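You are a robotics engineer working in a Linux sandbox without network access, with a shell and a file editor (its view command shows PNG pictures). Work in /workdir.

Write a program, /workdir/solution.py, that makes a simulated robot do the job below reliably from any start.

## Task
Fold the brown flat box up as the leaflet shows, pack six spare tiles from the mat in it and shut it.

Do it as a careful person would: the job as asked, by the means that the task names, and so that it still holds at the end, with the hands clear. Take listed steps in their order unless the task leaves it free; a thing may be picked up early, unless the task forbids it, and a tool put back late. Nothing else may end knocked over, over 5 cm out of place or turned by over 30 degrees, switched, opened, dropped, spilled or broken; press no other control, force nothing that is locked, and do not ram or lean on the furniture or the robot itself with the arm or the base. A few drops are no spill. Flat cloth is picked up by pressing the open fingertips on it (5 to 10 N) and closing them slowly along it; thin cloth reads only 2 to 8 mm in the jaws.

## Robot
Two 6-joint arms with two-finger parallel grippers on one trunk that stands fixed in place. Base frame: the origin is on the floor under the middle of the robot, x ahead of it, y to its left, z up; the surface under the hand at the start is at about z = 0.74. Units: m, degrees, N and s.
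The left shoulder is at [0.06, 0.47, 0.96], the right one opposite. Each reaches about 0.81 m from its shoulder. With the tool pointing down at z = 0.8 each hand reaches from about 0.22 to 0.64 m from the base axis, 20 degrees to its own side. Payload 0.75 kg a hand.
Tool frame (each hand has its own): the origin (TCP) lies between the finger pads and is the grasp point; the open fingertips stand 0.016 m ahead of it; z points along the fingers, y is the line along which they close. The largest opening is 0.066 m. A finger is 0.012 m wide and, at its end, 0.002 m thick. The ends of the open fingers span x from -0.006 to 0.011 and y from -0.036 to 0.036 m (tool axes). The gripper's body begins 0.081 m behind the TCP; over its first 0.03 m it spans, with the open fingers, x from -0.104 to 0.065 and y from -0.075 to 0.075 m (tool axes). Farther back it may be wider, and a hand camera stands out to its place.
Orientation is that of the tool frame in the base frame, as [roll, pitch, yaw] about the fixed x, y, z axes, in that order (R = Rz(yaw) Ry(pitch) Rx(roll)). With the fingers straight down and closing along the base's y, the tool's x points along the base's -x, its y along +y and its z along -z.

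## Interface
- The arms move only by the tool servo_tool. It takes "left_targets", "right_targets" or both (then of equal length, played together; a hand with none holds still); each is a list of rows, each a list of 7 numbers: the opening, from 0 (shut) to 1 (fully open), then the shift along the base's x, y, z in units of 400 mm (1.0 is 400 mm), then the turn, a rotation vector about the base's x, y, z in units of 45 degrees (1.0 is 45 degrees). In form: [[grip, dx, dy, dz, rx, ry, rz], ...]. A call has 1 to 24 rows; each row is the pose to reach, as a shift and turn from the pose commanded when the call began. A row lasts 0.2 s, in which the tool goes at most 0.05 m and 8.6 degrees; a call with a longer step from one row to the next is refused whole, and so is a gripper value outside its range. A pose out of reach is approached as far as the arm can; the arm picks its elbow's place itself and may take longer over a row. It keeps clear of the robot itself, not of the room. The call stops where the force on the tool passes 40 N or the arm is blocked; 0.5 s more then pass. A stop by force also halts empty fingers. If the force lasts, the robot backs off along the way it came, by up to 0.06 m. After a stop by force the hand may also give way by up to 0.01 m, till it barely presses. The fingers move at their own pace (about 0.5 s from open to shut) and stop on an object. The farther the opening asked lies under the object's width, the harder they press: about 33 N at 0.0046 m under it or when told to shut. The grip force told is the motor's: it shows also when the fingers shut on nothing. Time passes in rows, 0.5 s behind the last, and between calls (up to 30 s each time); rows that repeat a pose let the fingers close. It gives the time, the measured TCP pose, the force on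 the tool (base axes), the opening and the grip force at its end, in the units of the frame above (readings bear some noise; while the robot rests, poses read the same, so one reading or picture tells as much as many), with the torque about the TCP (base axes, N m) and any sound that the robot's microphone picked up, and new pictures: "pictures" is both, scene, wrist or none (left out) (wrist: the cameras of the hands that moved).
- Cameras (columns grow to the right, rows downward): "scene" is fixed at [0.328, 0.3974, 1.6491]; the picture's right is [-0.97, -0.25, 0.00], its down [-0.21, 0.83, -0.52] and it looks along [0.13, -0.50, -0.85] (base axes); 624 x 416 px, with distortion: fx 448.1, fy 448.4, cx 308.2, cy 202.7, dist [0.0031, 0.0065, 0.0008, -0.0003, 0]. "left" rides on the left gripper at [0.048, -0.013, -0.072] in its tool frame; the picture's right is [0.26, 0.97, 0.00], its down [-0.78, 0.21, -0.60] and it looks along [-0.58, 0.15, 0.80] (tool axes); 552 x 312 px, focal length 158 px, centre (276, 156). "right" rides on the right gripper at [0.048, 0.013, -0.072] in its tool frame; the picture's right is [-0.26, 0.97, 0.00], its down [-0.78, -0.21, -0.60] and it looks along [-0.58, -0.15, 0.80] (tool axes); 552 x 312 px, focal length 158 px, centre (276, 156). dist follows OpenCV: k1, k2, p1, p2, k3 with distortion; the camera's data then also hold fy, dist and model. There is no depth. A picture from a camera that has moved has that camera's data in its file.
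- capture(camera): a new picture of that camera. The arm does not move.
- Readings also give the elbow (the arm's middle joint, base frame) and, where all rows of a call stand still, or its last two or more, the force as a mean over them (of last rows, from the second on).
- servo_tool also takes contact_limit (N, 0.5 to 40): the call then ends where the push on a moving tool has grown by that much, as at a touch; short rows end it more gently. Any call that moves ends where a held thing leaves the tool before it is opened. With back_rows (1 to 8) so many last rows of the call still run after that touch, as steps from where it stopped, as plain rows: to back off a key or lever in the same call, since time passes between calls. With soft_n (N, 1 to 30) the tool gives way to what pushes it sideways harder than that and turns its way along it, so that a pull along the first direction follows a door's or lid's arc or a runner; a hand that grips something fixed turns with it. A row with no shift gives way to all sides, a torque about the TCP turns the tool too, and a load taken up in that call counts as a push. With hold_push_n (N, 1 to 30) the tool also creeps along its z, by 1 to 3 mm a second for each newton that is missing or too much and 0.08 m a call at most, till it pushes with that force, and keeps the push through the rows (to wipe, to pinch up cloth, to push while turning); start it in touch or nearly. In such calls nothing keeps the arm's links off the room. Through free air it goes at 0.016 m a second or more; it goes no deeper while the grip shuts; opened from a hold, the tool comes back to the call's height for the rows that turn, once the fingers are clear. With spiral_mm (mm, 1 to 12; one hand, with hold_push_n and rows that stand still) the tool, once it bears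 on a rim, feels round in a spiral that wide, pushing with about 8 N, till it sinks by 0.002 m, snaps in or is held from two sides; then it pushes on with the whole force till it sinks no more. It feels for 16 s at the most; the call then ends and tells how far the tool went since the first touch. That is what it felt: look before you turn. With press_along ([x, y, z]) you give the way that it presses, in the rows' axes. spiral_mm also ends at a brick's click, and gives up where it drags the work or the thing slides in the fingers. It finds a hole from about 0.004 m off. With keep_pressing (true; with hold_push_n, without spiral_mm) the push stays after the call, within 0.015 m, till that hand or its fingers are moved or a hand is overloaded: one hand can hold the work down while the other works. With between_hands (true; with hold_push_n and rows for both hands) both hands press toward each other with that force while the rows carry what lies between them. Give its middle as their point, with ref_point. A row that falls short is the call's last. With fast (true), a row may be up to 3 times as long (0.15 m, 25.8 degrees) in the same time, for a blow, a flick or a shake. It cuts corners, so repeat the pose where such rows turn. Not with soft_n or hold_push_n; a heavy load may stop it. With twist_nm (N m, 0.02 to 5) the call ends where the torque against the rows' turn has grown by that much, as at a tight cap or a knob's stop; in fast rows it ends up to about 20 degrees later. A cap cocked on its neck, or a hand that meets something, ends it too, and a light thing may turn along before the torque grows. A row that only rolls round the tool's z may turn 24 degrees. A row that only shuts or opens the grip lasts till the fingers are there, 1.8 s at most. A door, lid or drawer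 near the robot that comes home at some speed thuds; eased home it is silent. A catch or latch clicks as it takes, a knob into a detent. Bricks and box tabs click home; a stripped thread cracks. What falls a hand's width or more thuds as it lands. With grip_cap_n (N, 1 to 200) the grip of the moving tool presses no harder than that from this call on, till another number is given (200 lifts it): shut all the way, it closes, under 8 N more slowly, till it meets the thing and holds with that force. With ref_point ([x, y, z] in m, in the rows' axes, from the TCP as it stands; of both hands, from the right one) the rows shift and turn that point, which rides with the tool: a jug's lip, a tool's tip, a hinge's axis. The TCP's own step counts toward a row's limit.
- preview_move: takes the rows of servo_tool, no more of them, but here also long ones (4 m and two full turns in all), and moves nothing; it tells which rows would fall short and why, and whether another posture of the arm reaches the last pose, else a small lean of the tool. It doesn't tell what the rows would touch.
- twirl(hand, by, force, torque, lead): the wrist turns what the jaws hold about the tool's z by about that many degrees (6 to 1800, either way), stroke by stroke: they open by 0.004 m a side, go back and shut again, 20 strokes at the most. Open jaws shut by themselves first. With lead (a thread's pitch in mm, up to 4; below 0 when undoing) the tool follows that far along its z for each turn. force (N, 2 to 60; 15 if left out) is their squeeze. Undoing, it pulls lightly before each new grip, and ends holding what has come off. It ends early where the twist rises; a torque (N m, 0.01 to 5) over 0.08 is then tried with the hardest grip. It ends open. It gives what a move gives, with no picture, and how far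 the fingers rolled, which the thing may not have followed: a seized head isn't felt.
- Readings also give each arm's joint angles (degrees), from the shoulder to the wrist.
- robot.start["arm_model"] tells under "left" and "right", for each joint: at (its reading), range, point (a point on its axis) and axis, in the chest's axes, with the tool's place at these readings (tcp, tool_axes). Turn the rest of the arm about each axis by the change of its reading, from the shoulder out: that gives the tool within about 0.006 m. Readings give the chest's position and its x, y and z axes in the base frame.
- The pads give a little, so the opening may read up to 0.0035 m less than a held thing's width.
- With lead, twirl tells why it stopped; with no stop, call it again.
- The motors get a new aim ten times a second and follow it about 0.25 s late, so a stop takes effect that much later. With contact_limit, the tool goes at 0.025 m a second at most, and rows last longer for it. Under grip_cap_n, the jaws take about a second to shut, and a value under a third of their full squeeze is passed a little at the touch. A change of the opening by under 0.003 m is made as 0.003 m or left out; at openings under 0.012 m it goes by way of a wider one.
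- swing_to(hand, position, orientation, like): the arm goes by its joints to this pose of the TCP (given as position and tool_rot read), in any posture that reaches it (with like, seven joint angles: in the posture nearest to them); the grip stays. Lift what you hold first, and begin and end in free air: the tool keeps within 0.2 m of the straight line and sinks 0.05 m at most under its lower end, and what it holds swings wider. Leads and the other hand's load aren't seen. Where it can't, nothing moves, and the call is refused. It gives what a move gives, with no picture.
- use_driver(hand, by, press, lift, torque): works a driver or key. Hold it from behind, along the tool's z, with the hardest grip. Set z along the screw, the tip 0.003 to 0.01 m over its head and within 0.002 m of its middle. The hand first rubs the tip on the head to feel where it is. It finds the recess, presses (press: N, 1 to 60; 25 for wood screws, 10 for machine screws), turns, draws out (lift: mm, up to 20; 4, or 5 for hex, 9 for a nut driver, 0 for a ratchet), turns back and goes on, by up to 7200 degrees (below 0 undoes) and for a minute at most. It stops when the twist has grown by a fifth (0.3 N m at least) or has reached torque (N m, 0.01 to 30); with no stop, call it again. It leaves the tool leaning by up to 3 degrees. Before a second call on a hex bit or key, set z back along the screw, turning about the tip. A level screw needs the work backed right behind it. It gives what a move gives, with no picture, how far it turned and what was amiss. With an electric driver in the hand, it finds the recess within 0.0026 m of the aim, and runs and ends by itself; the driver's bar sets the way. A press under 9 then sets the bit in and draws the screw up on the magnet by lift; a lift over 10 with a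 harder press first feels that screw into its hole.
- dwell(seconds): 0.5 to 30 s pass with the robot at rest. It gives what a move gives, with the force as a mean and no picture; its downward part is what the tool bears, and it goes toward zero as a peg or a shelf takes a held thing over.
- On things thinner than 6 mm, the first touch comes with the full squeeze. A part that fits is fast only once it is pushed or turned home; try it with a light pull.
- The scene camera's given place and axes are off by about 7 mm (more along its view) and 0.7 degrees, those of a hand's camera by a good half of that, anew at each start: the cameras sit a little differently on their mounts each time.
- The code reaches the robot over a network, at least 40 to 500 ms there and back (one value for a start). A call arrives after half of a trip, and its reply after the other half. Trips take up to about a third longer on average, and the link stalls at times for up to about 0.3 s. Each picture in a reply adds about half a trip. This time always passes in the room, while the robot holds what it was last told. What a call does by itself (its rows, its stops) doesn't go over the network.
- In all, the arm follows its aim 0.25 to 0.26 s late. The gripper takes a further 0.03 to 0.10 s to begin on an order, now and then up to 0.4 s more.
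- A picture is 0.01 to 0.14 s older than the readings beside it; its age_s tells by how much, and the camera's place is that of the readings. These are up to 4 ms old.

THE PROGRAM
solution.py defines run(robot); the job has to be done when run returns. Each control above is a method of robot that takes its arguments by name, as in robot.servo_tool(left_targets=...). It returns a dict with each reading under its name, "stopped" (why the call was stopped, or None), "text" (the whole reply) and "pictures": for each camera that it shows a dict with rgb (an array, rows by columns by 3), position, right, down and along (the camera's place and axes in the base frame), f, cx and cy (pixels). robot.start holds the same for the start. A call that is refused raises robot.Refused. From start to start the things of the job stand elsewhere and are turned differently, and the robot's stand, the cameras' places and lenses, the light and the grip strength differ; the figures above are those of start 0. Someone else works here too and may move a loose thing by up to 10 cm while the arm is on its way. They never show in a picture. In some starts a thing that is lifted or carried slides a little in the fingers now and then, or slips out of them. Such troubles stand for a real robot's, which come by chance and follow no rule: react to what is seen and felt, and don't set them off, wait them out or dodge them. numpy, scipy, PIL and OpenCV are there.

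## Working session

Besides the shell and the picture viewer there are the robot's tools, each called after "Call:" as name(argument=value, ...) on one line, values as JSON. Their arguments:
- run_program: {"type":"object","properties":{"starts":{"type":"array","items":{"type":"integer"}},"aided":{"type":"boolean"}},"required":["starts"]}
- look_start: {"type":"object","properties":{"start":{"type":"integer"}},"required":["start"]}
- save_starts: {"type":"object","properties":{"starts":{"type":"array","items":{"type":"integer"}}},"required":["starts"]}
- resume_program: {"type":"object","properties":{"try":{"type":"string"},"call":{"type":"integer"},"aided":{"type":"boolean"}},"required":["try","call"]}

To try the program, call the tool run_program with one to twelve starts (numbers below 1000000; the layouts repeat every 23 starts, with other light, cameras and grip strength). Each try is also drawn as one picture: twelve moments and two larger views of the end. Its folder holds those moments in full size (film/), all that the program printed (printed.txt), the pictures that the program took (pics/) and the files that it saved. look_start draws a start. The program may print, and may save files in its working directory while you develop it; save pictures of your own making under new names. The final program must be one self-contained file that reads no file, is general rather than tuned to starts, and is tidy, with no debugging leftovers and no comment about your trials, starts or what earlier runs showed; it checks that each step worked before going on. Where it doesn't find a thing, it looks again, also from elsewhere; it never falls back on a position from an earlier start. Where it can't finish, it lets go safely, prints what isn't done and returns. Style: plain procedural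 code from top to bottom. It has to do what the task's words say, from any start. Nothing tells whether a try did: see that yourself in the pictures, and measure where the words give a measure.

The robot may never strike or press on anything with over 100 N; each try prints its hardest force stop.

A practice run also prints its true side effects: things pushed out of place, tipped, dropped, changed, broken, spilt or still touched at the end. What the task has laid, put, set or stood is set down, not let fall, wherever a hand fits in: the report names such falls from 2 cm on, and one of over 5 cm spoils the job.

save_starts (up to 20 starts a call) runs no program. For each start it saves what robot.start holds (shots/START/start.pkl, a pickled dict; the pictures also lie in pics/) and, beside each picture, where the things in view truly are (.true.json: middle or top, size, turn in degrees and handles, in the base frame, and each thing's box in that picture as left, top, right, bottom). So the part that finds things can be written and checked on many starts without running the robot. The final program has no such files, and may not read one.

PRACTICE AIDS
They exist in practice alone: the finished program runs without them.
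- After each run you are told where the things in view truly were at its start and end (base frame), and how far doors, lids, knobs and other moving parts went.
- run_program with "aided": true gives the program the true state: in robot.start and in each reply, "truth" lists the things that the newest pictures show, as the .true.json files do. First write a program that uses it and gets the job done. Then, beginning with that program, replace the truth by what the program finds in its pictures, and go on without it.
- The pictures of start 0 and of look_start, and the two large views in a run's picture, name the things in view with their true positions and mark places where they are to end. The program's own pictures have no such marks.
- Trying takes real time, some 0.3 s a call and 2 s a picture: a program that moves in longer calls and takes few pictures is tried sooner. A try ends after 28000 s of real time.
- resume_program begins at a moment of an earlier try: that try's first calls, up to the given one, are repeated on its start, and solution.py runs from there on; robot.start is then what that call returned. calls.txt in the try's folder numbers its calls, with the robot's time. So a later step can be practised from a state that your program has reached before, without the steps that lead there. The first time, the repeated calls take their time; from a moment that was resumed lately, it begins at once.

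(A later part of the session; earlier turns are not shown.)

```bash
cd /workdir && sed -n 1,300p src/c_job.py
```

```text
# ---------------------------------------------------------------- poses and looks
CAMERA_SIDE = (1, -1)
HOOK = ('rim', 'inner')
WORK = (412, -210, 207)
FRONT_WORK = (388, -205, 210)
ROLL_WORK = (384, -202, 203)


def tool_pose(point, z, y, at=TIP):
    z = unit(z)
    y = unit(np.asarray(y, float) - z * (z @ y))
    R = np.c_[np.cross(y, z), y, z]
    return frame(np.asarray(point, float) - R @ at, R)


def hinge_frame(rig, name):
    """Origin on the middle of the hinge, x along the flap as it lies flat, z up from the panel that carries it."""
    parent, at, axis, _ = PANELS[name]
    out = np.array([-axis[1], axis[0], 0.0])
    return box_pose(rig) @ panel_frames(fold_angles(rig))[parent] @ frame([*at, 0], np.c_[out, np.cross([0, 0, 1], out), [0, 0, 1]])


def across(x, z, axis, flip, gap=0, y=0, skew=0):
    """A hand that closes across a hinge, in the hinge's frame: inner fingertip at x, y, z; at axis 90 upright, over 90 leaning inward."""
    a = np.radians(axis)
    closing = flip * np.array([-np.sin(a), 0, np.cos(a)])
    return tool_pose([x, y, z], turn(closing * flip * skew) @ [-np.cos(a), 0, -np.sin(a)], closing, TIP + [0, flip * gap / 2, 0])


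def fingertip(rig, hand, side=0):
    return apply(true_pose(rig, hand), TIP + [0, side * rig.arms[hand].gap / 2, 0])


def angle_of(rig, name):
    return rig.state[SLOT[name]]


def set_after(angle):
    """Where a crease comes to rest after it has been bent this far."""
    return 0.585 * max(0, angle - 11.6)


def inspect(rig, hand, shift=3, twist=1.5, guesses=({},), least=0.5, tested=(), **folds):
    """Looks at the box, which may have moved by about this much, with a hand's camera."""
    for name, spread in folds.items():
        doubt(rig, name, spread)
    for scale in (1, 3):
        doubt(rig, 'box', [scale * shift, scale * shift, 0, 0, 0, scale * twist])
        trials = best_of(rig, guesses, {hand: look(rig, hand)}, least, tested)
        if trials:
            return trials
    raise Unfinished('the box was lost from sight')


def shared(hinges, angle):
    return {name: angle / len(hinges) for name in hinges}


def bend_of(rig, hinges):
    return sum(angle_of(rig, name) for name in hinges)


def vantage(rig, hand, hinges, angles, tried):
    """A pose near the hand's present one from which its camera tells best at which of these angles a flap stands."""
    arm, now = rig.arms[hand], aimed_pose(rig, hand)
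    picture, clear = arm.view
    shapes = [[panel_frames({**fold_angles(rig), **shared(hinges, angle + more)}) for more in (0, 6)] for angle in angles]
    places = [(frames, *piece_places(frames), piece_places(further)[0]) for frames, further in shapes]

    def worth(T):
        view, values = np.linalg.inv(T @ rig.mounts[hand]) @ box_pose(rig), []
        eye, pixels = np.linalg.inv(view)[:3, 3], lambda points: np.clip(project(picture, apply(view, points)), -99, 999)
        for frames, middle, way, up, further in places:
            at = pixels(middle)
            seen = sample(clear, at) * ~hidden(middle, eye, frames)
            along, shift = pixels(middle + way) - at, pixels(further) - at
            apart = np.abs(along[:, 0] * shift[:, 1] - along[:, 1] * shift[:, 0]) / (np.linalg.norm(along, axis=1) + 1e-9)
            slant = ((eye - middle) * up).sum(1) / np.linalg.norm(eye - middle, axis=1)
            values.append((seen * np.minimum(apart, 2.5) * np.where(slant < -0.15, 1.5, np.where(slant < 0.15, 0.6, 1))).sum() + 0.1 * min(seen.sum(), 90))
        return min(values) + np.mean(values)

    steps, low = range(-105, 106, 35), TABLE + 68 - apply(now, TIP)[2]
    for T in sorted((moved(now, [x, y, low + z]) for x in steps for y in steps for z in (0, 40)), key=worth, reverse=True):
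        q, miss = inverse(arm, T, arm.aim)
        if miss < 1 and all(np.linalg.norm(T[:3, 3] - U[:3, 3]) > 60 for U in tried) and crowding(rig, hand, [q], FULL_GAP) < 30 and strain(arm, [T], q) < 0.6:
            return T
    return now


def measure(rig, hand, hinges, angles, likely, **folds):
    """Finds near which of these angles a flap stands, looking from other places till one angle stands out.
    An angle under the likely one needs more evidence."""
    guesses = [{name: (part, 5) for name, part in shared(hinges, angle).items()} for angle in angles]
    grid, tried = np.arange(-3.0, max(angles) + 20), []
    votes = -np.clip((likely - grid) / 4, 0, 7)
    for _ in range(3):
        tried.append(vantage(rig, hand, hinges, angles, tried))
        travel(rig, hand, tried[-1], FULL_GAP)
        trials = inspect(rig, hand, 4, 2.5, guesses, tested=hinges, **folds)
        merits = np.array([merit - ((grid - sum(state[SLOT[name]] for name in hinges)) / 4) ** 2 for merit, state, _ in trials])
        votes = votes + np.maximum(merits.max(0), max(merit for merit, *_ in trials) - 5)
        best = votes.argmax()
        _, rig.state, rig.cov = trials[merits[:, best].argmax()]
        if votes[best] - votes[np.abs(grid - grid[best]) > 12].max() > 4:
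            break
    if abs(bend_of(rig, hinges) - grid[best]) > 6:
        for name, part in shared(hinges, grid[best]).items():
            believe(rig, name, part, 4)
    note(rig, hand, 'measured %s %.0f (%d looks)' % (hinges[0], bend_of(rig, hinges), len(tried)))  #dev
    return bend_of(rig, hinges)


def park(rig, hand):
    travel(rig, hand, frame([370, 260, 1000] if hand == 'left' else [300, -400, 950], DOWN), FULL_GAP)


def find_box(rig, reach, twist):
    """Searches this far around where the box was, and this far turned: with the scene camera, then from above with a hand's."""
    middle, yaws = rig.state[SLOT['box'][:2]].copy(), rig.state[SLOT['box'][5]] + np.arange(-twist, twist, 3.0)
    scene = look(rig, 'scene')
    spots = likely_spots(rig, 'scene', scene, middle, reach, yaws) + [rig.state[SLOT['box']][[0, 1, 5]]]
    for x, y in (spots[0][:2], (420, -100), (420, -280), (340, -180)):
        travel(rig, 'right', frame([np.clip(x, 320, 450), np.clip(y, -330, -90), 960], DOWN), FULL_GAP)
        above = look(rig, 'right')
        guesses = [{'box': ([x, y, TABLE, 0, 0, yaw], [14, 14, 0.3, 0.03, 0.03, 2.5]), **shape}
                   for x, y, yaw in spots + likely_spots(rig, 'right', above, middle, reach, yaws) for shape in rig.shapes]
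        if best_of(rig, guesses, {'right': above, 'scene': scene}):
            return inspect(rig, 'right')
    raise Unfinished('the box is not in sight')


def place(rig, hand, T, gap=None):
    go(rig, hand, T, gap)
    settle(rig, hand, T)


def insist(rig, goals, extra, within=2.5, rounds=6):
    """Against a light load: commands the hands beyond their goals, each (pose, opening), till the fingertips are there."""
    for _ in range(rounds):
        glide(rig, {hand: [(moved(T, extra[hand]), gap)] for hand, (T, gap) in goals.items()}, pace=(5, 4))
        misses = {hand: apply(T, TIP) - fingertip(rig, hand) for hand, (T, _) in goals.items()}
        print('   miss', {k: v@box_pose(rig)[:3,:3] for k,v in misses.items()}, {k: v@box_pose(rig)[:3,:3] for k,v in extra.items()})  #dev
        if max(np.linalg.norm(miss) for miss in misses.values()) < within:
            return
        for hand, miss in misses.items():
            extra[hand] = np.clip(extra[hand] + miss, -22, 22)


def lead(rig, hand, keys, extra=(0, 0, 0)):
    """Takes the fingertips through keys against a light load. Returns how far the command lies beyond them."""
    extra = {hand: np.array(extra, float)}
    for key in keys:
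        insist(rig, {hand: key}, extra, 3.2, 3)
        look2(rig, ['right']); note(rig, hand, 'lean')  #dev
    return extra[hand]


def easiest(rig, hand, options, path):
    return min(options, key=lambda option: max(0.3, strain(rig.arms[hand], path(option))))


# ---------------------------------------------------------------- sliding the box
def carry_along(rig, before, after):
    """The box has gone along with a hand."""
    B = after @ np.linalg.inv(before) @ box_pose(rig)
    slot = SLOT['box']
    rig.state[slot[:2]] = B[:2, 3]
    rig.state[slot[5]] += rotvec(after[:3, :3] @ before[:3, :3].T)[2]


def flat_pose(spot):
    return frame([spot[0], spot[1], TABLE], turn([0, 0, spot[2]]))


def way_to(rig, goal):
    now = rig.state[SLOT['box']][[0, 1, 5]]
    way = np.array(goal, float) - now
    way[2] = (way[2] + 180) % 360 - 180
    return now, way


def clear_of_mat(rig, spot):
    """This spot for the box, shifted to the right as far as the front flap needs while it lies flat."""
    if bend_of(rig, HOOK) > 15 or unsure(rig, 'front'):
        return spot
    picture, xs, ys = look(rig, 'scene'), np.arange(240, 600, 4.0), np.arange(-100, 60, 4.0)
    top = from_above(rig, 'scene', picture, redness(picture), xs, ys, MAT_TOP)
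    mat = np.argwhere(cv2.erode((top[..., 0] * top[..., 1] < -0.13).astype(np.uint8), np.ones((2, 2)))) * 4 + (xs[0], ys[0])
    shift = next((shift for shift in range(0, 48, 4) if (np.linalg.norm(mat - spot[:2] + (0, shift), axis=1) < 205).sum() < 3), 48)
    print('shift', shift)  #dev
    return spot[0], spot[1] - shift, *spot[2:]


def drag_box(rig, goal):
    """Presses two fingertips on the base and drags the blank, unturned, till its middle is at goal."""
    for _ in range(4):
        now, way = way_to(rig, [*goal, 0])
        if np.linalg.norm(way[:2]) < 45:
            return
        grip = easiest(rig, 'right', [tool_pose([0, 0, THICK], [0, 0, -1], turn([0, 0, a]) @ [1, 0, 0]) for a in range(0, 360, 90)],
                       lambda G: [box_pose(rig) @ G, moved(box_pose(rig) @ G, [*way[:2], 0])])
        travel(rig, 'right', moved(box_pose(rig) @ grip, [0, 0, 70]), 66)
        inspect(rig, 'right')
        start, push = box_pose(rig) @ grip, {'right': ([0, 0, -10], TIP)}
        place(rig, 'right', moved(start, [0, 0, 6]))
        go(rig, 'right', start, push=push, rest=1)
        before, end = true_pose(rig, 'right'), moved(start, [*way_to(rig, [*goal, 0])[1][:2], 0])
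        go(rig, 'right', end, pace=(10, 4), push=push)
        carry_along(rig, before, true_pose(rig, 'right'))
        go(rig, 'right', moved(end, [0, 0, 70]))
        inspect(rig, 'right', 3 + 0.05 * np.linalg.norm(way[:2]), 3)
        note(rig, 'right', 'dragged')  #dev
    raise Unfinished('the blank would not slide to its place')


def turning_spot(rig):
    """Where the blank can be turned to its working pose without its lid sweeping into things."""
    _, y, yaw = rig.state[SLOT['box']][[0, 1, 5]]
    return clear_of_mat(rig, (340, np.clip(y, -270, -200)) if yaw % 360 > 240 else WORK[:2])


def move_box(rig, goal, side='sideR'):
    """Pinches a raised side and slides the box to goal: x, y and yaw."""
    goal = clear_of_mat(rig, goal)
    for slack in (1, 1, 1.5, 2.5):
        now, way = way_to(rig, goal)
        if np.linalg.norm(way[:2]) < 10 * slack and abs(way[2]) < 4 * slack:
            return
        via = [(*spot, yaw) for spot in [turning_spot(rig)] for yaw in (now[2], 235)] if now[2] % 360 > 240 else []
        spots = [now + way_to(rig, spot)[1] for spot in (*via, goal)]
        grip = easiest(rig, 'right', [tool_pose([*PANELS[side][1], 25 if rig.packed else 15], [0, 0, -1], [flip, 0, 0]) for flip in CAMERA_SIDE],
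                       lambda G: [flat_pose(spot) @ G for spot in (now, *spots)])
        travel(rig, 'right', moved(box_pose(rig) @ grip, [0, 0, 55]), 62)
        inspect(rig, 'right')
        place(rig, 'right', box_pose(rig) @ grip)
        glide(rig, {'right': [(box_pose(rig) @ grip, gap) for gap in (45, 30, 15, 0)]}, rest=2, grip_cap_n=20)
        before, spots = true_pose(rig, 'right'), [way_to(rig, goal)[0]] + spots
        path = [a + (b - a) * part for a, b in zip(spots, spots[1:]) for part in np.linspace(0, 1, 2 + int(abs(b[2] - a[2]) / 15))[1:]]
        glide(rig, {'right': [(flat_pose(spot) @ grip, 0) for spot in path]}, pace=(10, 4))
        carry_along(rig, before, true_pose(rig, 'right'))
        end = flat_pose(path[-1]) @ grip
        glide(rig, {'right': [(end, 20), (end, 40), (end, 62), (end, 62), (moved(end, [0, 0, 55]), 62)]})
        inspect(rig, 'right', 5, 4, **{side: 1 if bend_of(rig, HOOK) < 165 else 0})
        note(rig, 'right', 'moved')  #dev
    raise Unfinished('the box would not slide to its place')


# ---------------------------------------------------------------- holding the box
def hold_down(rig, hand, spot, lean):
    """Presses the shut fingertips on the flat card at spot, the hand leaning toward the lid by so many degrees."""
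    along = turn([-lean, 0, 0]) @ [0, 0, -1]
    grip = easiest(rig, hand, [tool_pose([*spot, THICK], along, closing) for closing in ([1, 0, 0], [-1, 0, 0], [0, 1, 0], [0, -1, 0])],
                   lambda G: [box_pose(rig) @ G])
    travel(rig, hand, moved(box_pose(rig) @ grip, [0, 0, 65]), FULL_GAP)
    inspect(rig, hand)
    go(rig, hand, aimed_pose(rig, hand), 0, rest=2, grip_cap_n=20)
    place(rig, hand, moved(box_pose(rig) @ grip, [0, 0, 6]))
    go(rig, hand, box_pose(rig) @ grip, push={hand: ([0, 0, -10], TIP)}, rest=1)


def let_go(rig, hand, gap=None, rise=70):
    if gap is not None:
        go(rig, hand, aimed_pose(rig, hand), gap, rest=3)
    go(rig, hand, moved(aimed_pose(rig, hand), [0, 0, rise]))


# ---------------------------------------------------------------- creases
STEEP = 134


def lever(rig, tool, keys, pace=(5, 3), **options):
    """With the right hand's inner fingertip pressing inside the hinge, goes through keys of (axis, expected gap, opening asked)."""
    arm, (flip, skew) = rig.arms['right'], tool.stance
    poses = [(tool.hinge @ across(-tool.inset, 1.5, axis, flip, gap, skew=skew * max(0, axis - 95) / 37), asked) for axis, gap, asked in keys]
    glide(rig, {'right': poses}, pace=pace, rest=1, push={'right': (tool.hinge[:3, :3] @ tool.push, TIP + [0, flip * arm.gap / 2, 0])}, **options)
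    felt = arm.force @ tool.hinge[:3, :3]
    tool.push = tool.push + 0.6 * (felt - np.clip(felt, [-8, -8, tool.press - 3], [13, 8, tool.press + 3]))


def jaw_gap(inset, length, axis, angle):
    """The opening at which the jaws hold a flap at this angle."""
    a, b = np.radians(axis), np.radians(angle)
    return np.where(b < a, inset * np.sin(a) + length * np.sin(np.minimum(a - b, np.pi / 2)) + 2, inset * np.sin(b) / np.cos(b - a))


def take_edge(rig, tool, axis, span):
    tool.push, tool.press, wide = np.array([0, 0, -10.0]), 18, min(FULL_GAP, span + 12)
    lever(rig, tool, [(axis, wide, wide)], grip_cap_n=9)
    lever(rig, tool, [(axis, span, span - 3), (axis, span, span - 9)])
    note(rig, 'right', 'shut')  #dev


def leave_edge(rig, tool, axis):
    tool.push = np.array([0, 0, -1.0])
    lever(rig, tool, [(axis, rig.arms['right'].gap, rig.arms['right'].grip), (axis - 4, FULL_GAP, FULL_GAP)], (6, 4))
    go(rig, 'right', tool.hinge @ across(-tool.inset, 7, 92, tool.stance[0], FULL_GAP))
```

```bash
cd /workdir && sed -n 301,600p src/c_job.py
```

```text
def level_axis(span):
    """The lean at which one fingertip is on the card and the other just touches the table."""
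    return 89.6 - np.degrees(THICK / span)


def break_crease(rig, tool, axis, clamp):
    """Keeps the edge clamped and tips it up, a little at a time, past the point where the crease gives. Returns the lean reached."""
    arm, tool.press = rig.arms['right'], 26
    tool.push += [0, 0, -6]
    lever(rig, tool, [(axis + 1, arm.gap, arm.gap - 3)])
    asked = arm.gap - clamp / 2.4 - 1.5
    for axis in axis + 1 + 4 * np.arange(1, 6):
        lever(rig, tool, [(axis - 4, arm.gap, asked), (axis, arm.gap, asked)], grip_cap_n=clamp)
        note(rig, 'right', 'tipped')  #dev
    return axis


def fold_over(rig, tool, axis, least):
    """Leans the hand and shuts the jaws step by step on the edge, down to this opening. Returns the lean reached."""
    arm, tool.press = rig.arms['right'], 24
    for _ in range(12):
        axis, gap = min(STEEP, axis + 9), arm.gap
        asked = max(least, gap - 11) if axis == STEEP else min(gap - 6, max(least, gap - 11))
        lever(rig, tool, [(axis, max(0, gap - 3), asked)], grip_cap_n=9)
        note(rig, 'right', 'lean')  #dev
        if arm.gap < 2 or (axis == STEEP and gap - arm.gap < 2):
            break
    return axis


def lever_path(hinge, stance):
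    return [hinge @ across(-20, 0, axis, stance[0], 40, skew=stance[1] * (axis - 95) / 37) for axis in (90, STEEP)]


def lever_stance(rig, name):
    return easiest(rig, 'right', [(flip, skew) for skew in (0, 20, -20) for flip in CAMERA_SIDE], lambda s: lever_path(hinge_frame(rig, name), s))


def crease_flap(rig, hinges, length, wanted, slack, clamp=14):
    """With one fingertip inside a hinge and the other at the flap's edge, levers the flap up, stroke by stroke,
    till the jaws can shut on it and fold it so far over that it comes to rest at the wanted angle."""
    name, stance, aim = hinges[0], lever_stance(rig, hinges[0]), wanted
    pose = lambda inset, z, axis=90: hinge_frame(rig, name) @ across(-inset, z, axis, stance[0], FULL_GAP)
    angles = range(0, wanted + 26, 11)
    travel(rig, 'right', pose(12, 70), FULL_GAP)
    inspect(rig, 'right')
    angle = bend_of(rig, hinges) and measure(rig, 'right', hinges, angles, bend_of(rig, hinges) - 6)
    for _ in range(8):
        if angle > wanted - slack:
            return
        reach = aim / 0.585 + 11.6 * len(hinges)
        last_inset = max(24, (length * np.sin(np.radians(reach - STEEP)) + 3) / np.sin(np.radians(STEEP)))
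        inset = min(last_inset, FULL_GAP - 5 - length * np.cos(np.radians(angle)))
        axis = level_axis(inset + length) if angle < 8 else 89
        go(rig, 'right', pose(inset, 55, axis), FULL_GAP)
        place(rig, 'right', pose(inset, 20, axis))
        inspect(rig, 'right', 1, 0.5)
        place(rig, 'right', pose(inset, 7, axis))
        tool = SimpleNamespace(hinge=hinge_frame(rig, name), stance=stance, inset=inset)
        believe(rig, name, max(angle_of(rig, name), 10), UNKNOWN)
        try:
            take_edge(rig, tool, axis, inset + length * np.cos(np.radians(angle)))
            if angle < 14:
                axis = break_crease(rig, tool, axis, clamp)
            leave_edge(rig, tool, fold_over(rig, tool, axis, float(jaw_gap(inset, length, STEEP, reach)) - 3 if reach < STEEP else 0))
        except Unfinished:
            print('   STOPPED', rig.robot.n)  #dev
            go(rig, 'right', moved(true_pose(rig, 'right'), [0, 0, 8]), min(FULL_GAP, rig.arms['right'].gap + 12), rest=2)
            go(rig, 'right', pose(inset, 12), FULL_GAP, pace=(6, 4))
        go(rig, 'right', pose(inset, 55))
        angle = measure(rig, 'right', hinges, angles, min(angle + 14, wanted - 8))
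        if angle < 8:
            clamp += 2
        if inset == last_inset and angle > min(60, wanted - 14):
            aim += 0.6 * (wanted - angle)
    raise Unfinished('the %s would not take a crease' % name)


def at_ear(name, roll, z, flip):
    sx, sy = (1 if name[-1] == 'R' else -1), (1 if name[0] == 'b' else -1)
    return frame([sx * 101.5, sy * 70.7, z], turn([0, 0, sx * sy * roll])) @ tool_pose([0, sy * 39, 0], [0, 0, -1], [flip, 0, 0])


def crease_ear(rig, name):
    """Pinches an ear from above near its end and rolls it in so far that it comes to rest square to its side."""
    pose, top = lambda roll, z, flip: box_pose(rig) @ at_ear(name, roll, z, flip), 163
    look_again = lambda likely: measure(rig, 'right', [name], range(0, 90, 14), likely, **{PANELS[name][0]: 2})
    if unsure(rig, name):
        travel(rig, 'right', pose(45, 75, 1), FULL_GAP)
        look_again(0)
    for _ in range(3):
        if angle_of(rig, name) > 78:
            return
        flip = easiest(rig, 'right', CAMERA_SIDE, lambda f: [pose(roll, 25, f) for roll in np.linspace(0, top, 5)])
        start = max(0, angle_of(rig, name))
        travel(rig, 'right', pose(start, 70, flip), 50)
        inspect(rig, 'right')
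        place(rig, 'right', pose(start, 25, flip))
        believe(rig, name, 84, UNKNOWN)
        glide(rig, {'right': [(pose(start, 25, flip), gap) for gap in (30, 15, 0)]}, rest=2, grip_cap_n=25)
        note(rig, 'right', 'pinched')  #dev
        glide(rig, {'right': [(pose(roll, 25, flip), 0) for roll in np.linspace(start, top, 12)[1:]]}, pace=(10, 7), rest=1)
        note(rig, 'right', 'rolled')  #dev
        held = pinching(rig, 'right')
        glide(rig, {'right': [(pose(roll, 25, flip), gap) for roll, gap in ((145, 0), (125, 0), (105, 0), (88, 0), (88, 25), (88, 50))]}, pace=(10, 7), rest=1)
        go(rig, 'right', pose(88, 75, flip))
        look_again(80 if held else start)
    raise Unfinished('an ear would not take a crease')


def crease_ears(rig, side, x):
    """The left hand holds the blank down while the right creases the two ears of a side."""
    park(rig, 'right')
    hold_down(rig, 'left', (x, -148), -38)
    for name in ('bear' + side, 'fear' + side):
        crease_ear(rig, name)
    let_go(rig, 'left')
    park(rig, 'left')


# ---------------------------------------------------------------- the front wall
def polar(radius, angle, centre=(0, 0)):
    return centre[0] + radius * np.cos(np.radians(angle)), centre[1] + radius * np.sin(np.radians(angle))


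# Strokes of the left hand: keys of (x, z, axis, opening) for the lower fingertip in the hinge's frame.
REACH_UNDER = [(101, 7, 56, 66), (82, 8, 56, 66), (62, 13, 55, 66), (56, 18, 54, 50)]
LIFT = [(*polar(20, axis, polar(43, front)), axis, 0) for front, axis in ((0, 54), (16, 57), (32, 61), (48, 65), (62, 68))]
ROLL = [(100, 18, 56, 35), (74, 12, 55, 35), (54, 23, 54, 35), (37, 29, 54, 35), (23, 30, 54, 40), (13, 28, 54, 40), (8, 22, 54, 40), (6, 19, 54, 40)]
HOLDING_SPOT = (20, -10)
UNROLLED = dict(front=(45, UNKNOWN), rim=(58, 8), inner=(10, 8), fearL=(82, 2), fearR=(82, 2), sideL=(80, 3), sideR=(80, 3))
LAID_OVER = [dict(front=(front, 4), rim=(88, 3), inner=(98 - front, 3)) for front in (64, 74, 84)]
ROLLED = dict(front=(89, 1), rim=(80, 4), inner=(100, 4), fearL=(90, 0.01), fearR=(90, 0.01), sideL=(89, 0.01), sideR=(89, 0.01))


def front_stroke(rig, keys, y):
    hinge = hinge_frame(rig, 'front')
    pose = lambda key, skew: hinge @ across(*key[:3], -1, -key[3], y=y, skew=skew)
    skew = easiest(rig, 'left', (0, 12, -12), lambda skew: [pose(key, skew) for key in (ROLL[0], ROLL[-1], LIFT[0], LIFT[-1])])
    return [(pose(key, skew), key[3]) for key in keys]


def pinching(rig, hand):
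    return 1.2 < rig.arms[hand].gap < 6


def lift_front(rig):
    """While the right hand holds the base, the left pinches the raised inner wall and lifts the front wall by it."""
    stroke = lambda *keys: front_stroke(rig, keys, 0)
    hold_down(rig, 'right', HOLDING_SPOT, 31)
    travel(rig, 'left', *stroke((95, 55, 58, 66))[0])
    inspect(rig, 'left')
    place(rig, 'left', *stroke(REACH_UNDER[0])[0])
    extra = lead(rig, 'left', stroke(*REACH_UNDER[1:]))
    glide(rig, {'left': [(moved(T, extra), gap) for T, gap in stroke((*LIFT[0][:3], 25), LIFT[0])]}, rest=4, grip_cap_n=15)
    look2(rig, ['right']); note(rig, 'left', 'pinched')  #dev
    if rig.arms['left'].gap > 1.2:
        believe(rig, 'front', 30, UNKNOWN)
        lead(rig, 'left', stroke(*LIFT[1:]), extra)
        look2(rig, ['right']); note(rig, 'left', 'lifted')  #dev
    lifted = pinching(rig, 'left')
    glide(rig, {'left': stroke(*[(*LIFT[2][:3], gap) for gap in (0, 20, 40, 40)], (85, 95, 61, 40))[0 if lifted else 2:]}, pace=(10, 4))
    park(rig, 'left')
    let_go(rig, 'right')
    look2(rig, ['right']); note(rig, 'left', 'let go')  #dev
    return lifted


def raise_front(rig):
    for count in range(4):
        move_box(rig, FRONT_WORK)
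        if not unsure(rig, 'front'):
            crease_flap(rig, HOOK, 47.8, 38 + 8 * count, 16)
            move_box(rig, FRONT_WORK)
        if lift_front(rig):
            return
    raise Unfinished('the front wall would not rise')


def curl_hook(rig):
    """Pinches the inner wall and the rim down to their root, and curls them inward."""
    flip, skew = lever_stance(rig, 'front')
    pose = lambda front, axis, gap, out=0: (hinge_frame(rig, 'front') @ across(*polar(out, axis, polar(40, front)), axis, flip, skew=skew * max(0, axis - 95) / 37), gap)
    for axis in (75, 85, 70):
        travel(rig, 'right', *pose(23, axis, FULL_GAP, 72))
        inspect(rig, 'right')
        place(rig, 'right', *pose(23, axis, 56))
        glide(rig, {'right': [pose(23, axis, gap) for gap in (40, 25, 10, 0)]}, rest=4, grip_cap_n=28)
        look2(rig, ['right']); note(rig, 'right', 'deep')  #dev
        held = rig.arms['right'].gap > 1.2
        if held:
            glide(rig, {'right': [pose(*key, 0) for key in np.linspace((23, axis), (27, STEEP), 5)[1:]]}, pace=(6, 4), push={'right': ([0, 0, -7], TIP)}, rest=2)
            look2(rig, ['right']); note(rig, 'right', 'curled')  #dev
            held, axis = pinching(rig, 'right'), 110
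            glide(rig, {'right': [pose(35, 122, 0), pose(40, axis, 0)]}, pace=(10, 4))
        glide(rig, {'right': [pose(40, axis, gap, out) for gap, out in ((20, 0), (40, 0), (40, 62))]}, pace=(10, 4))
        look2(rig, ['right']); note(rig, 'right', 'released')  #dev
        if held:
            return believe(rig, 'rim', 58, 8)
    raise Unfinished('the rim would not take a crease')


def assume(rig, shape):
    for name, belief in shape.items():
        believe(rig, name, *belief)


def roll_hook(rig, short):
    """While the right hand holds the base, the left pushes the front wall up, lays the inner wall on the ears and keeps it there.
    A first stroke softens the crease, so that the second does not drag the ears inward."""
    stroke = lambda *keys: front_stroke(rig, [(max(x, ROLL[-1][0] + short), *rest) for x, *rest in keys], -50)
    hold_down(rig, 'right', HOLDING_SPOT, 31)
    travel(rig, 'left', *stroke((115, 55, 58, 66))[0])
    inspect(rig, 'left')
    place(rig, 'left', *stroke(ROLL[0])[0])
    lead(rig, 'left', stroke(*ROLL[1:-1]))
    glide(rig, {'left': stroke(*ROLL[-2:1:-1])}, pace=(8, 4))
    extra = lead(rig, 'left', stroke(*ROLL[3:]))
    glide(rig, {'left': [(moved(T, extra), gap) for T, gap in stroke(*[(*ROLL[-1][:3], gap) for gap in (30, 20)])]}, rest=3, grip_cap_n=10)
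    look2(rig, ['right', 'left']); note(rig, 'left', 'gripping')  #dev
    assume(rig, dict(LAID_OVER[-1], sideL=(91, 0.01), sideR=(91, 0.01), fearL=(100, UNKNOWN), fearR=(100, UNKNOWN)))
    let_go(rig, 'right')


def squeeze_wall(rig, shapes=({},)):
    """The right hand comes down astride the front wall and squeezes the inner wall to it. Returns whether that lies close."""
    arm = rig.arms['right']
    pose = lambda y, z, gap, lean=(0, 8): (box_pose(rig) @ tool_pose([55, y, z], turn([*lean, 0]) @ [0, 0, -1], [0, 1, 0], TIP - [0, gap / 2, 0]), gap)
    travel(rig, 'right', *pose(-95, 75, FULL_GAP))
    inspect(rig, 'right', 4, 2, shapes)
    outer, down = max(-46, apply(panel_frames(fold_angles(rig))['inner'], [0, -165, 0])[1]) - 60, {'right': ([0, 0, -2], TIP)}
    place(rig, 'right', *pose(outer, 56, 55))
    for y, z, gap in ((outer, 35, 55), (outer / 2 - 42, 26, 47), (-84, 16, 37), (-83, 4, 35)):
        go(rig, 'right', *pose(y, z, gap), pace=(6, 4), push=down, grip_cap_n=200)
        look2(rig, ['right']); note(rig, 'right', 'down')  #dev
        astride = fingertip(rig, 'right')[2] < TABLE + z + 10
        if not astride or arm.force[2] > 20:
            break
    astride = astride and z < 10
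    if astride:
        glide(rig, {'right': [pose(-78, 4, gap) for gap in (28, 22, 16, 8, 0)]}, push=down, rest=3)
    look2(rig, ['right']); note(rig, 'right', 'squeezed')  #dev
    go(rig, 'left', aimed_pose(rig, 'left'), 50, rest=2)
    go(rig, 'left', aimed_pose(rig, 'left') @ frame([0, 0, -70]))
    park(rig, 'left')
    for _ in range(6):
        if astride and arm.gap > 9.5:
            glide(rig, {'right': [pose(-78, 4, 0, (lean, -1)) for lean in (-8, -8, -8, 12, 12, 12, 0)]}, push=down, rest=2)
            look2(rig, ['right']); note(rig, 'right', 'rocked')  #dev
    close = astride and 5 < arm.gap <= 11
    let_go(rig, 'right', min(FULL_GAP, arm.gap + 24))
    return close


def fold_front(rig):
    for short in (1, 4, 7, 2, 10):
        assume(rig, UNROLLED)
        move_box(rig, ROLL_WORK)
        roll_hook(rig, short)
        rolled = squeeze_wall(rig, LAID_OVER)
        assume(rig, ROLLED if rolled else UNROLLED)
        doubt(rig, 'box', [8, 8, 0, 0, 0, 3])
        if rolled:
            return
    raise Unfinished('the inner wall would not roll over')


def seat_tabs(rig):
    """Presses on the rim till the inner wall's tabs click into their slots."""
    pose = lambda z, flip: box_pose(rig) @ tool_pose([0, -69.5, z], [0, 0, -1], [flip, 0, 0])
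    flip = easiest(rig, 'right', CAMERA_SIDE, lambda f: [pose(50, f)])
    for force in (16, 20, 24):
        travel(rig, 'right', pose(85, flip), FULL_GAP)
        inspect(rig, 'right', 5, 3)
        note(rig, 'right', 'above rim')  #dev
        place(rig, 'right', pose(54, flip))
        go(rig, 'right', pose(46, flip), push={'right': ([0, 0, -force], TIP)}, rest=3)
        note(rig, 'right', 'pressed')  #dev
        go(rig, 'right', pose(85, flip))
        note(rig, 'right', 'let go')  #dev
        if rig.clicks >= 2:
            return assume(rig, dict(front=(89.5, 0.01), rim=(87, 0.01), inner=(93, 0.01)))
        squeeze_wall(rig)
    raise Unfinished('the tabs would not click into their slots')
```

```bash
cd /workdir && cat src/d_tiles.py
```

```text
# ---------------------------------------------------------------- tiles
TILE = (45.0, 18.0)
MAT_TOP = 8.0
# A tile that stands on edge or leans looks about this narrow from above, and is gripped as if it lay this high.
NARROW, UPSET = 25.0, 19.0
# Places in the box: x, y, and whether the fingers close along the box's x there.
SLOTS = [(54, 40, 1), (-54, 40, 1), (0, 42, 0), (56, -18, 0), (0, -18, 0), (-56, -18, 0)]
LOOKOUTS = [('left', 320, 10), ('left', 370, 260), ('left', 500, 190), ('left', 400, 40), ('left', 290, 180), ('right', 400, -120), ('right', 520, -260), ('right', 290, -240)]


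def tile_kernel(width, yaw, step):
    axis = np.arange(-int(40 / step), int(40 / step) + 1) * step
    X, Y = np.meshgrid(axis, axis, indexing='ij')
    c, s = np.cos(np.radians(yaw)), np.sin(np.radians(yaw))
    out = np.maximum(np.abs(c * X + s * Y) - width / 2, np.abs(c * Y - s * X) - TILE[0] / 2)
    inside, ring = np.clip(-out / 2, 0, 1) * (0.3 + np.exp(out / 5)), np.clip(out / 2, 0, 1) * np.clip((6 - out) / 2, 0, 1)
    return (inside / inside.sum() - 0.6 * ring / ring.sum()).astype(np.float32)


def find_tiles(rig, camera, picture, middle, reach, step=1.5):
    """The tiles in a square of the table, as (x, y, yaw, height of what they lie on or UPSET)."""
    image, eye, found = redness(picture), camera_pose(rig, camera)[:3, 3], []
    xs, ys = (c + np.arange(-reach - 40, reach + 40, step) for c in middle[:2])
    for level in (MAT_TOP, THICK / 2):
        top, foot = (from_above(rig, camera, picture, image, xs, ys, level + z) for z in (TILE[1], 0))
        red = [np.where(v[..., 1] > 0.5, np.clip((v[..., 0] - 0.08) / 0.2, 0, 1), 0.4) for v in (top, foot)]
        solid = np.minimum(*red).astype(np.float32)
        green = cv2.blur((foot[..., 0] * foot[..., 1] < -0.13).astype(np.float32), (int(80 / step),) * 2)
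        yaws = np.arange(0, 90, 5.0)
        flat = np.array([cv2.filter2D(solid, -1, tile_kernel(TILE[0], yaw, step)) for yaw in yaws])
        upset = np.array([0.9 * cv2.filter2D(solid, -1, tile_kernel(NARROW, 2 * yaw, step)) for yaw in yaws])
        best = cv2.GaussianBlur(np.maximum(flat, upset).max(0), (0, 0), 0.7)
        while best.max() > 0.5:
            i, j = np.unravel_index(best.argmax(), best.shape)
            best[np.hypot(*np.meshgrid(xs - xs[i], ys - ys[j], indexing='ij')) < 41] = 0
            scores, share, height = (flat, 4, level) if flat[:, i, j].max() > upset[:, i, j].max() else (upset, 2, UPSET)
            yaw = np.degrees(np.angle(np.exp(20 * scores[:, i, j] + 4j * np.radians(yaws)).sum())) / share
            if (green[i, j] > 0.12) == (level == MAT_TOP) and all(np.hypot(xs[i] - t[0], ys[j] - t[1]) > 30 for t in found):
                nearer = (height == UPSET) * (eye[:2] - (xs[i], ys[j])) * 13 / (eye[2] - TABLE - 32)
                found.append(np.array([*(xs[i], ys[j]) + nearer, yaw, height]))
                DEBUG.append((round(float(flat[:, i, j].max()), 2), round(float(upset[:, i, j].max()), 2)))  #dev
    return found


def tile_frame(tile, quarter=0):
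    return frame([tile[0], tile[1], TABLE + tile[3]], turn([0, 0, tile[2] + 90 * quarter]))


def slot_place(rig, slot):
    return np.array([*apply(box_pose(rig), [*slot[:2], 0])[:2], rig.state[SLOT['box'][5]], THICK])


def apart(a, b):
    return np.hypot(a[0] - b[0], a[1] - b[1])


def squarely_near(tile, spot, within):
    return apart(tile, spot) < within and abs((tile[2] - spot[2] + 45) % 90 - 45) < 15 and tile[3] != UPSET


def in_slot(rig, tile, slot):
    """Whether a tile lies flat and square in this place, or is near a place that was filled before."""
    spot = slot_place(rig, slot)
    return apart(tile, spot) < 22 if slot in rig.packed else squarely_near(tile, spot, 12)


def loose(rig, tile):
    return not any(in_slot(rig, tile, slot) for slot in rig.packed)


def misses(rig, tile):
    """How often a hand has reached in vain for a tile at this spot."""
    return sum(apart(tile, spot) < 25 for spot in rig.missed)


def loose_tiles(rig, hand, spot, reach):
    """Looks around a spot with the hand's camera. Returns the tiles that are not packed, the nearest first."""
    found = find_tiles(rig, hand, look(rig, hand), spot, reach, 1 if reach < 150 else 2)
    rig.tiles = [tile for tile in found if tile[0] < LEAFLET_X and tile[1] > -480]
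    return sorted((tile for tile in rig.tiles if loose(rig, tile)), key=lambda tile: apart(tile, spot))


def look_out(rig, hand, x, y):
    park(rig, HANDS[hand == 'left'])
    travel(rig, hand, frame([x, y, 1000], DOWN), FULL_GAP)


def search_tile(rig):
    for hand, x, y in LOOKOUTS:
        look_out(rig, hand, x, y)
        for tile in loose_tiles(rig, hand, rig.ferry, 440):
            if not inside(rig, tile) and misses(rig, tile) < 2:
                return tile
    raise Unfinished('only %d tiles are in the box, and no other is in sight' % len(rig.packed))


def ferry_spot(rig):
    """A bare spot of the table in front of the box that both hands reach."""
    look_out(rig, *LOOKOUTS[0])
    picture, xs, ys = look(rig, 'left'), np.arange(240, 480, 4.0), np.arange(-200, 100, 4.0)
    top = from_above(rig, 'left', picture, redness(picture), xs, ys, 0)
    room = 4 * np.minimum(cv2.distanceTransform((np.abs(top[..., 0] * top[..., 1]) < 0.15).astype(np.uint8), cv2.DIST_L2, 5), 99)
    X, Y = np.meshgrid(xs, ys, indexing='ij')
    ahead = -74 - apply(np.linalg.inv(box_pose(rig)), np.dstack([X, Y, X]))[..., 1]
    best = np.argmax(np.minimum(np.minimum(room, ahead - 15), 55) - 0.1 * np.hypot(X - 360, Y + 40))
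    return np.array([X.flat[best], Y.flat[best], rig.state[SLOT['box'][5]], 0])


def finger_room(rig, tile, quarter):
    """How far from other tiles and from the box's walls the fingers stay beside a tile, up to what is plenty."""
    tips = apply(tile_frame(tile, quarter), [(x, y, 0) for x in (-7, 7) for y in (-26, 26)])
    rooms = [np.abs(apply(np.linalg.inv(tile_frame(other)), tips)[:, :2]).max(1).min() - TILE[0] / 2
             for other in rig.tiles if apart(other, tile) > 30]
    walls = np.abs((np.abs(apply(np.linalg.inv(box_pose(rig)), tips)[:, :2]) - (101, 71)).max(1)).min() - 15
    return min(14, walls, *rooms)


def in_box(rig, tile):
    return apply(np.linalg.inv(box_pose(rig)), [*tile[:2], TABLE])[:2]


def inside(rig, tile):
    return (np.abs(in_box(rig, tile)) < (101, 70)).all()


def off_walls(rig, tile):
    """The spot nearest to a tile at which a finger clears the front wall and the sides."""
    x, y = in_box(rig, tile)
    if inside(rig, tile):
        x, y = np.clip(x, -85, 85), max(y, -49)
    elif abs(x) < 101 and y < 0:
        y = min(y, -90)
    elif abs(y) < 74:
        x = np.sign(x) * max(abs(x), 118)
    return np.r_[apply(box_pose(rig), [x, y, 0])[:2], tile[2:]]


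def tile_grip(spot, quarter, pitch, z):
    return moved(tile_frame(spot, quarter) @ tool_pose([0, 0, 6], turn([0, pitch, 0]) @ [0, 0, -1], [0, 1, 0]), [0, 0, z])


def plan_carry(rig, hand, tile, goal, quarters):
    """The hand's poses on the tile and at the goal. An upset tile is taken by its length and tipped over on the bare spot."""
    rooms, tip = {a: finger_room(rig, tile, a) for a in range(4)}, 0
    if tile[3] == UPSET:
        tile, goal, rooms, quarters, tip = off_walls(rig, tile), np.r_[rig.ferry[:3], UPSET], {0: 9, 2: 9}, range(4), -34
    for pitch in (0, 14, -14, 28, -28):
        plans = [(tile_grip(tile, a, pitch, 0), tile_grip(goal, b, pitch + tip, 0)) for a in rooms for b in quarters if rooms[a] > max(rooms.values()) - 4]
        path = lambda plan: [moved(T, [0, 0, 60]) for T in plan]
        plan = easiest(rig, hand, [plan for plan in plans if np.linalg.norm(difference(*plan)[3:]) < 150], path)
        if strain(rig.arms[hand], path(plan)) < 0.6:
            break
    return *plan, np.clip(52 + max(rooms.values()), 54, FULL_GAP)


def carry_tile(rig, hand, tile, goal, quarters):
    """Takes a tile and sets it down at goal, turned by one of these quarter turns. Returns whether it got there."""
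    arm, above = rig.arms[hand], lambda T, z: moved(T, [0, 0, z])
    pick, lay, gap = plan_carry(rig, hand, tile, goal, quarters)
    rig.missed.append(tile)
    for _ in range(4):
        travel(rig, hand, above(pick, 60), FULL_GAP)
        seen = next(iter(loose_tiles(rig, hand, tile, 130)), None)
        if inside(rig, tile) and (seen is None or apart(seen, tile) > 25):
            break
        if seen is None:
            return False
        period = 180 if seen[3] == UPSET else 90
        seen[2] = tile[2] + (seen[2] - tile[2] + period / 2) % period - period / 2
        tile, before = seen, pick
        pick, lay, gap = plan_carry(rig, hand, tile, goal, quarters)
        if np.linalg.norm(difference(pick, before)) < 25:
            break
    place(rig, hand, above(pick, 25), gap)
    go(rig, hand, pick, pace=(8, 4))
    if fingertip(rig, hand)[2] < apply(pick, TIP)[2] + 8:
        go(rig, hand, aimed_pose(rig, hand), 0, rest=4, grip_cap_n=25)
    note(rig, hand, 'gripped'); print('   tile', tile)  #dev
    held = abs(arm.gap - TILE[0]) < 5
    if held:
        rig.missed.pop()
        rig.carrying, height = True, 55 if hand == 'right' else 36
        SABOTAGE(rig, hand, pick, lay)  #dev
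        glide(rig, {hand: [(above(T, height), 0) for T in (pick, lay)]}, pace=(15, 6))
        place(rig, hand, above(lay, 24))
        rig.carrying = False
        go(rig, hand, above(lay, -2), pace=(7, 4), rest=1)
        note(rig, hand, 'lowered')  #dev
    go(rig, hand, aimed_pose(rig, hand), TILE[0] + 7, rest=3)
    go(rig, hand, above(aimed_pose(rig, hand), 70), pace=(10, 4))
    return held and tile[3] != UPSET


def drag_tile(rig, tile, goal):
    """Presses the shut fingertips on a tile that lies flat in the box and slides it to goal."""
    pose = lambda spot, z, yaw: tool_pose([*spot[:2], TABLE + THICK + TILE[1] + z], [0, 0, -1], turn([0, 0, yaw]) @ [0, 1, 0])
    yaw = easiest(rig, 'right', goal[2] + np.arange(0, 360, 90), lambda yaw: [pose(tile, 0, yaw)])
    travel(rig, 'right', pose(tile, 50, yaw), 0)
    place(rig, 'right', pose(tile, 6, yaw))
    for spot in (tile, goal):
        go(rig, 'right', pose(spot, 0, yaw), pace=(4, 4), push={'right': ([0, 0, -6], TIP)}, rest=1)
    note(rig, 'right', 'slid')  #dev
    go(rig, 'right', pose(goal, 50, yaw), pace=(8, 4))


def clears_lid(rig, tile):
    """Whether a tile in the box leaves room for the lid's wings and flap and for the back wall."""
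    corners = apply(np.linalg.inv(box_pose(rig)) @ tile_frame(tile), TILE[0] / 2 * np.array([(1, 1, 0), (1, -1, 0), (-1, 1, 0), (-1, -1, 0)]))
    return (np.abs(corners[:, :2] - (0, 10)) < (90, 66)).all()


def check_tiles(rig):
    """Looks into the box from above and notes which of its places hold a tile. Returns the tiles that lie elsewhere in it."""
    x, y = box_pose(rig)[:2, 3]
    park(rig, 'left')
    travel(rig, 'right', frame([x - 30, y - 10, 930], DOWN), FULL_GAP)
    inspect(rig, 'right')
    rig.tiles = find_tiles(rig, 'right', look(rig, 'right'), (x, y), 110, 1)
    rig.packed = [slot for slot in SLOTS if any(in_slot(rig, tile, slot) and clears_lid(rig, tile) for tile in rig.tiles)]
    tilenote(rig)  #dev
    return [tile for tile in rig.tiles if inside(rig, tile) and loose(rig, tile)]


def next_move(rig, strays):
    """A tile that lies astray in the box, or None if there is none, and the place to fill next. Upset tiles come first."""
    def cost(move):
        tile, spot = move[0], slot_place(rig, move[1])
        return apart(tile, spot) + 200 * sum(apart(other, spot) < 46 for other in strays if other is not tile) - 900 * (tile[3] == UPSET)

    empty = [slot for slot in SLOTS if slot not in rig.packed]
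    return min(((tile, slot) for tile in strays for slot in empty), key=cost, default=(None, empty[0]))


def pack_tiles(rig):
    """The left hand brings each tile from the mat to where the right hand reaches it; the right hand lays it in the box."""
    move_box(rig, (390, -215, 214))
    rig.missed = []
    for _ in range(20):
        strays = check_tiles(rig)
        if len(rig.packed) == len(SLOTS):
            return
        tile, slot = next_move(rig, strays)
        goal = slot_place(rig, slot)
        if strays and (squarely_near(tile, goal, 35) or tile[3] != UPSET and misses(rig, tile)):
            drag_tile(rig, tile, goal)
            rig.missed = [spot for spot in rig.missed if not inside(rig, spot)]
            continue
        rig.ferry = ferry_spot(rig)
        if not strays:
            tile = search_tile(rig)
        if apart(tile, rig.arms['right'].points[1]) > 570:
            park(rig, 'right')
            if not carry_tile(rig, 'left', tile, rig.ferry, (1, 3)):
                continue
            tile = rig.ferry
        park(rig, 'left')
        carry_tile(rig, 'right', tile, goal, (slot[2], slot[2] + 2))
    raise Unfinished('only %d tiles are in the box' % len(rig.packed))
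```

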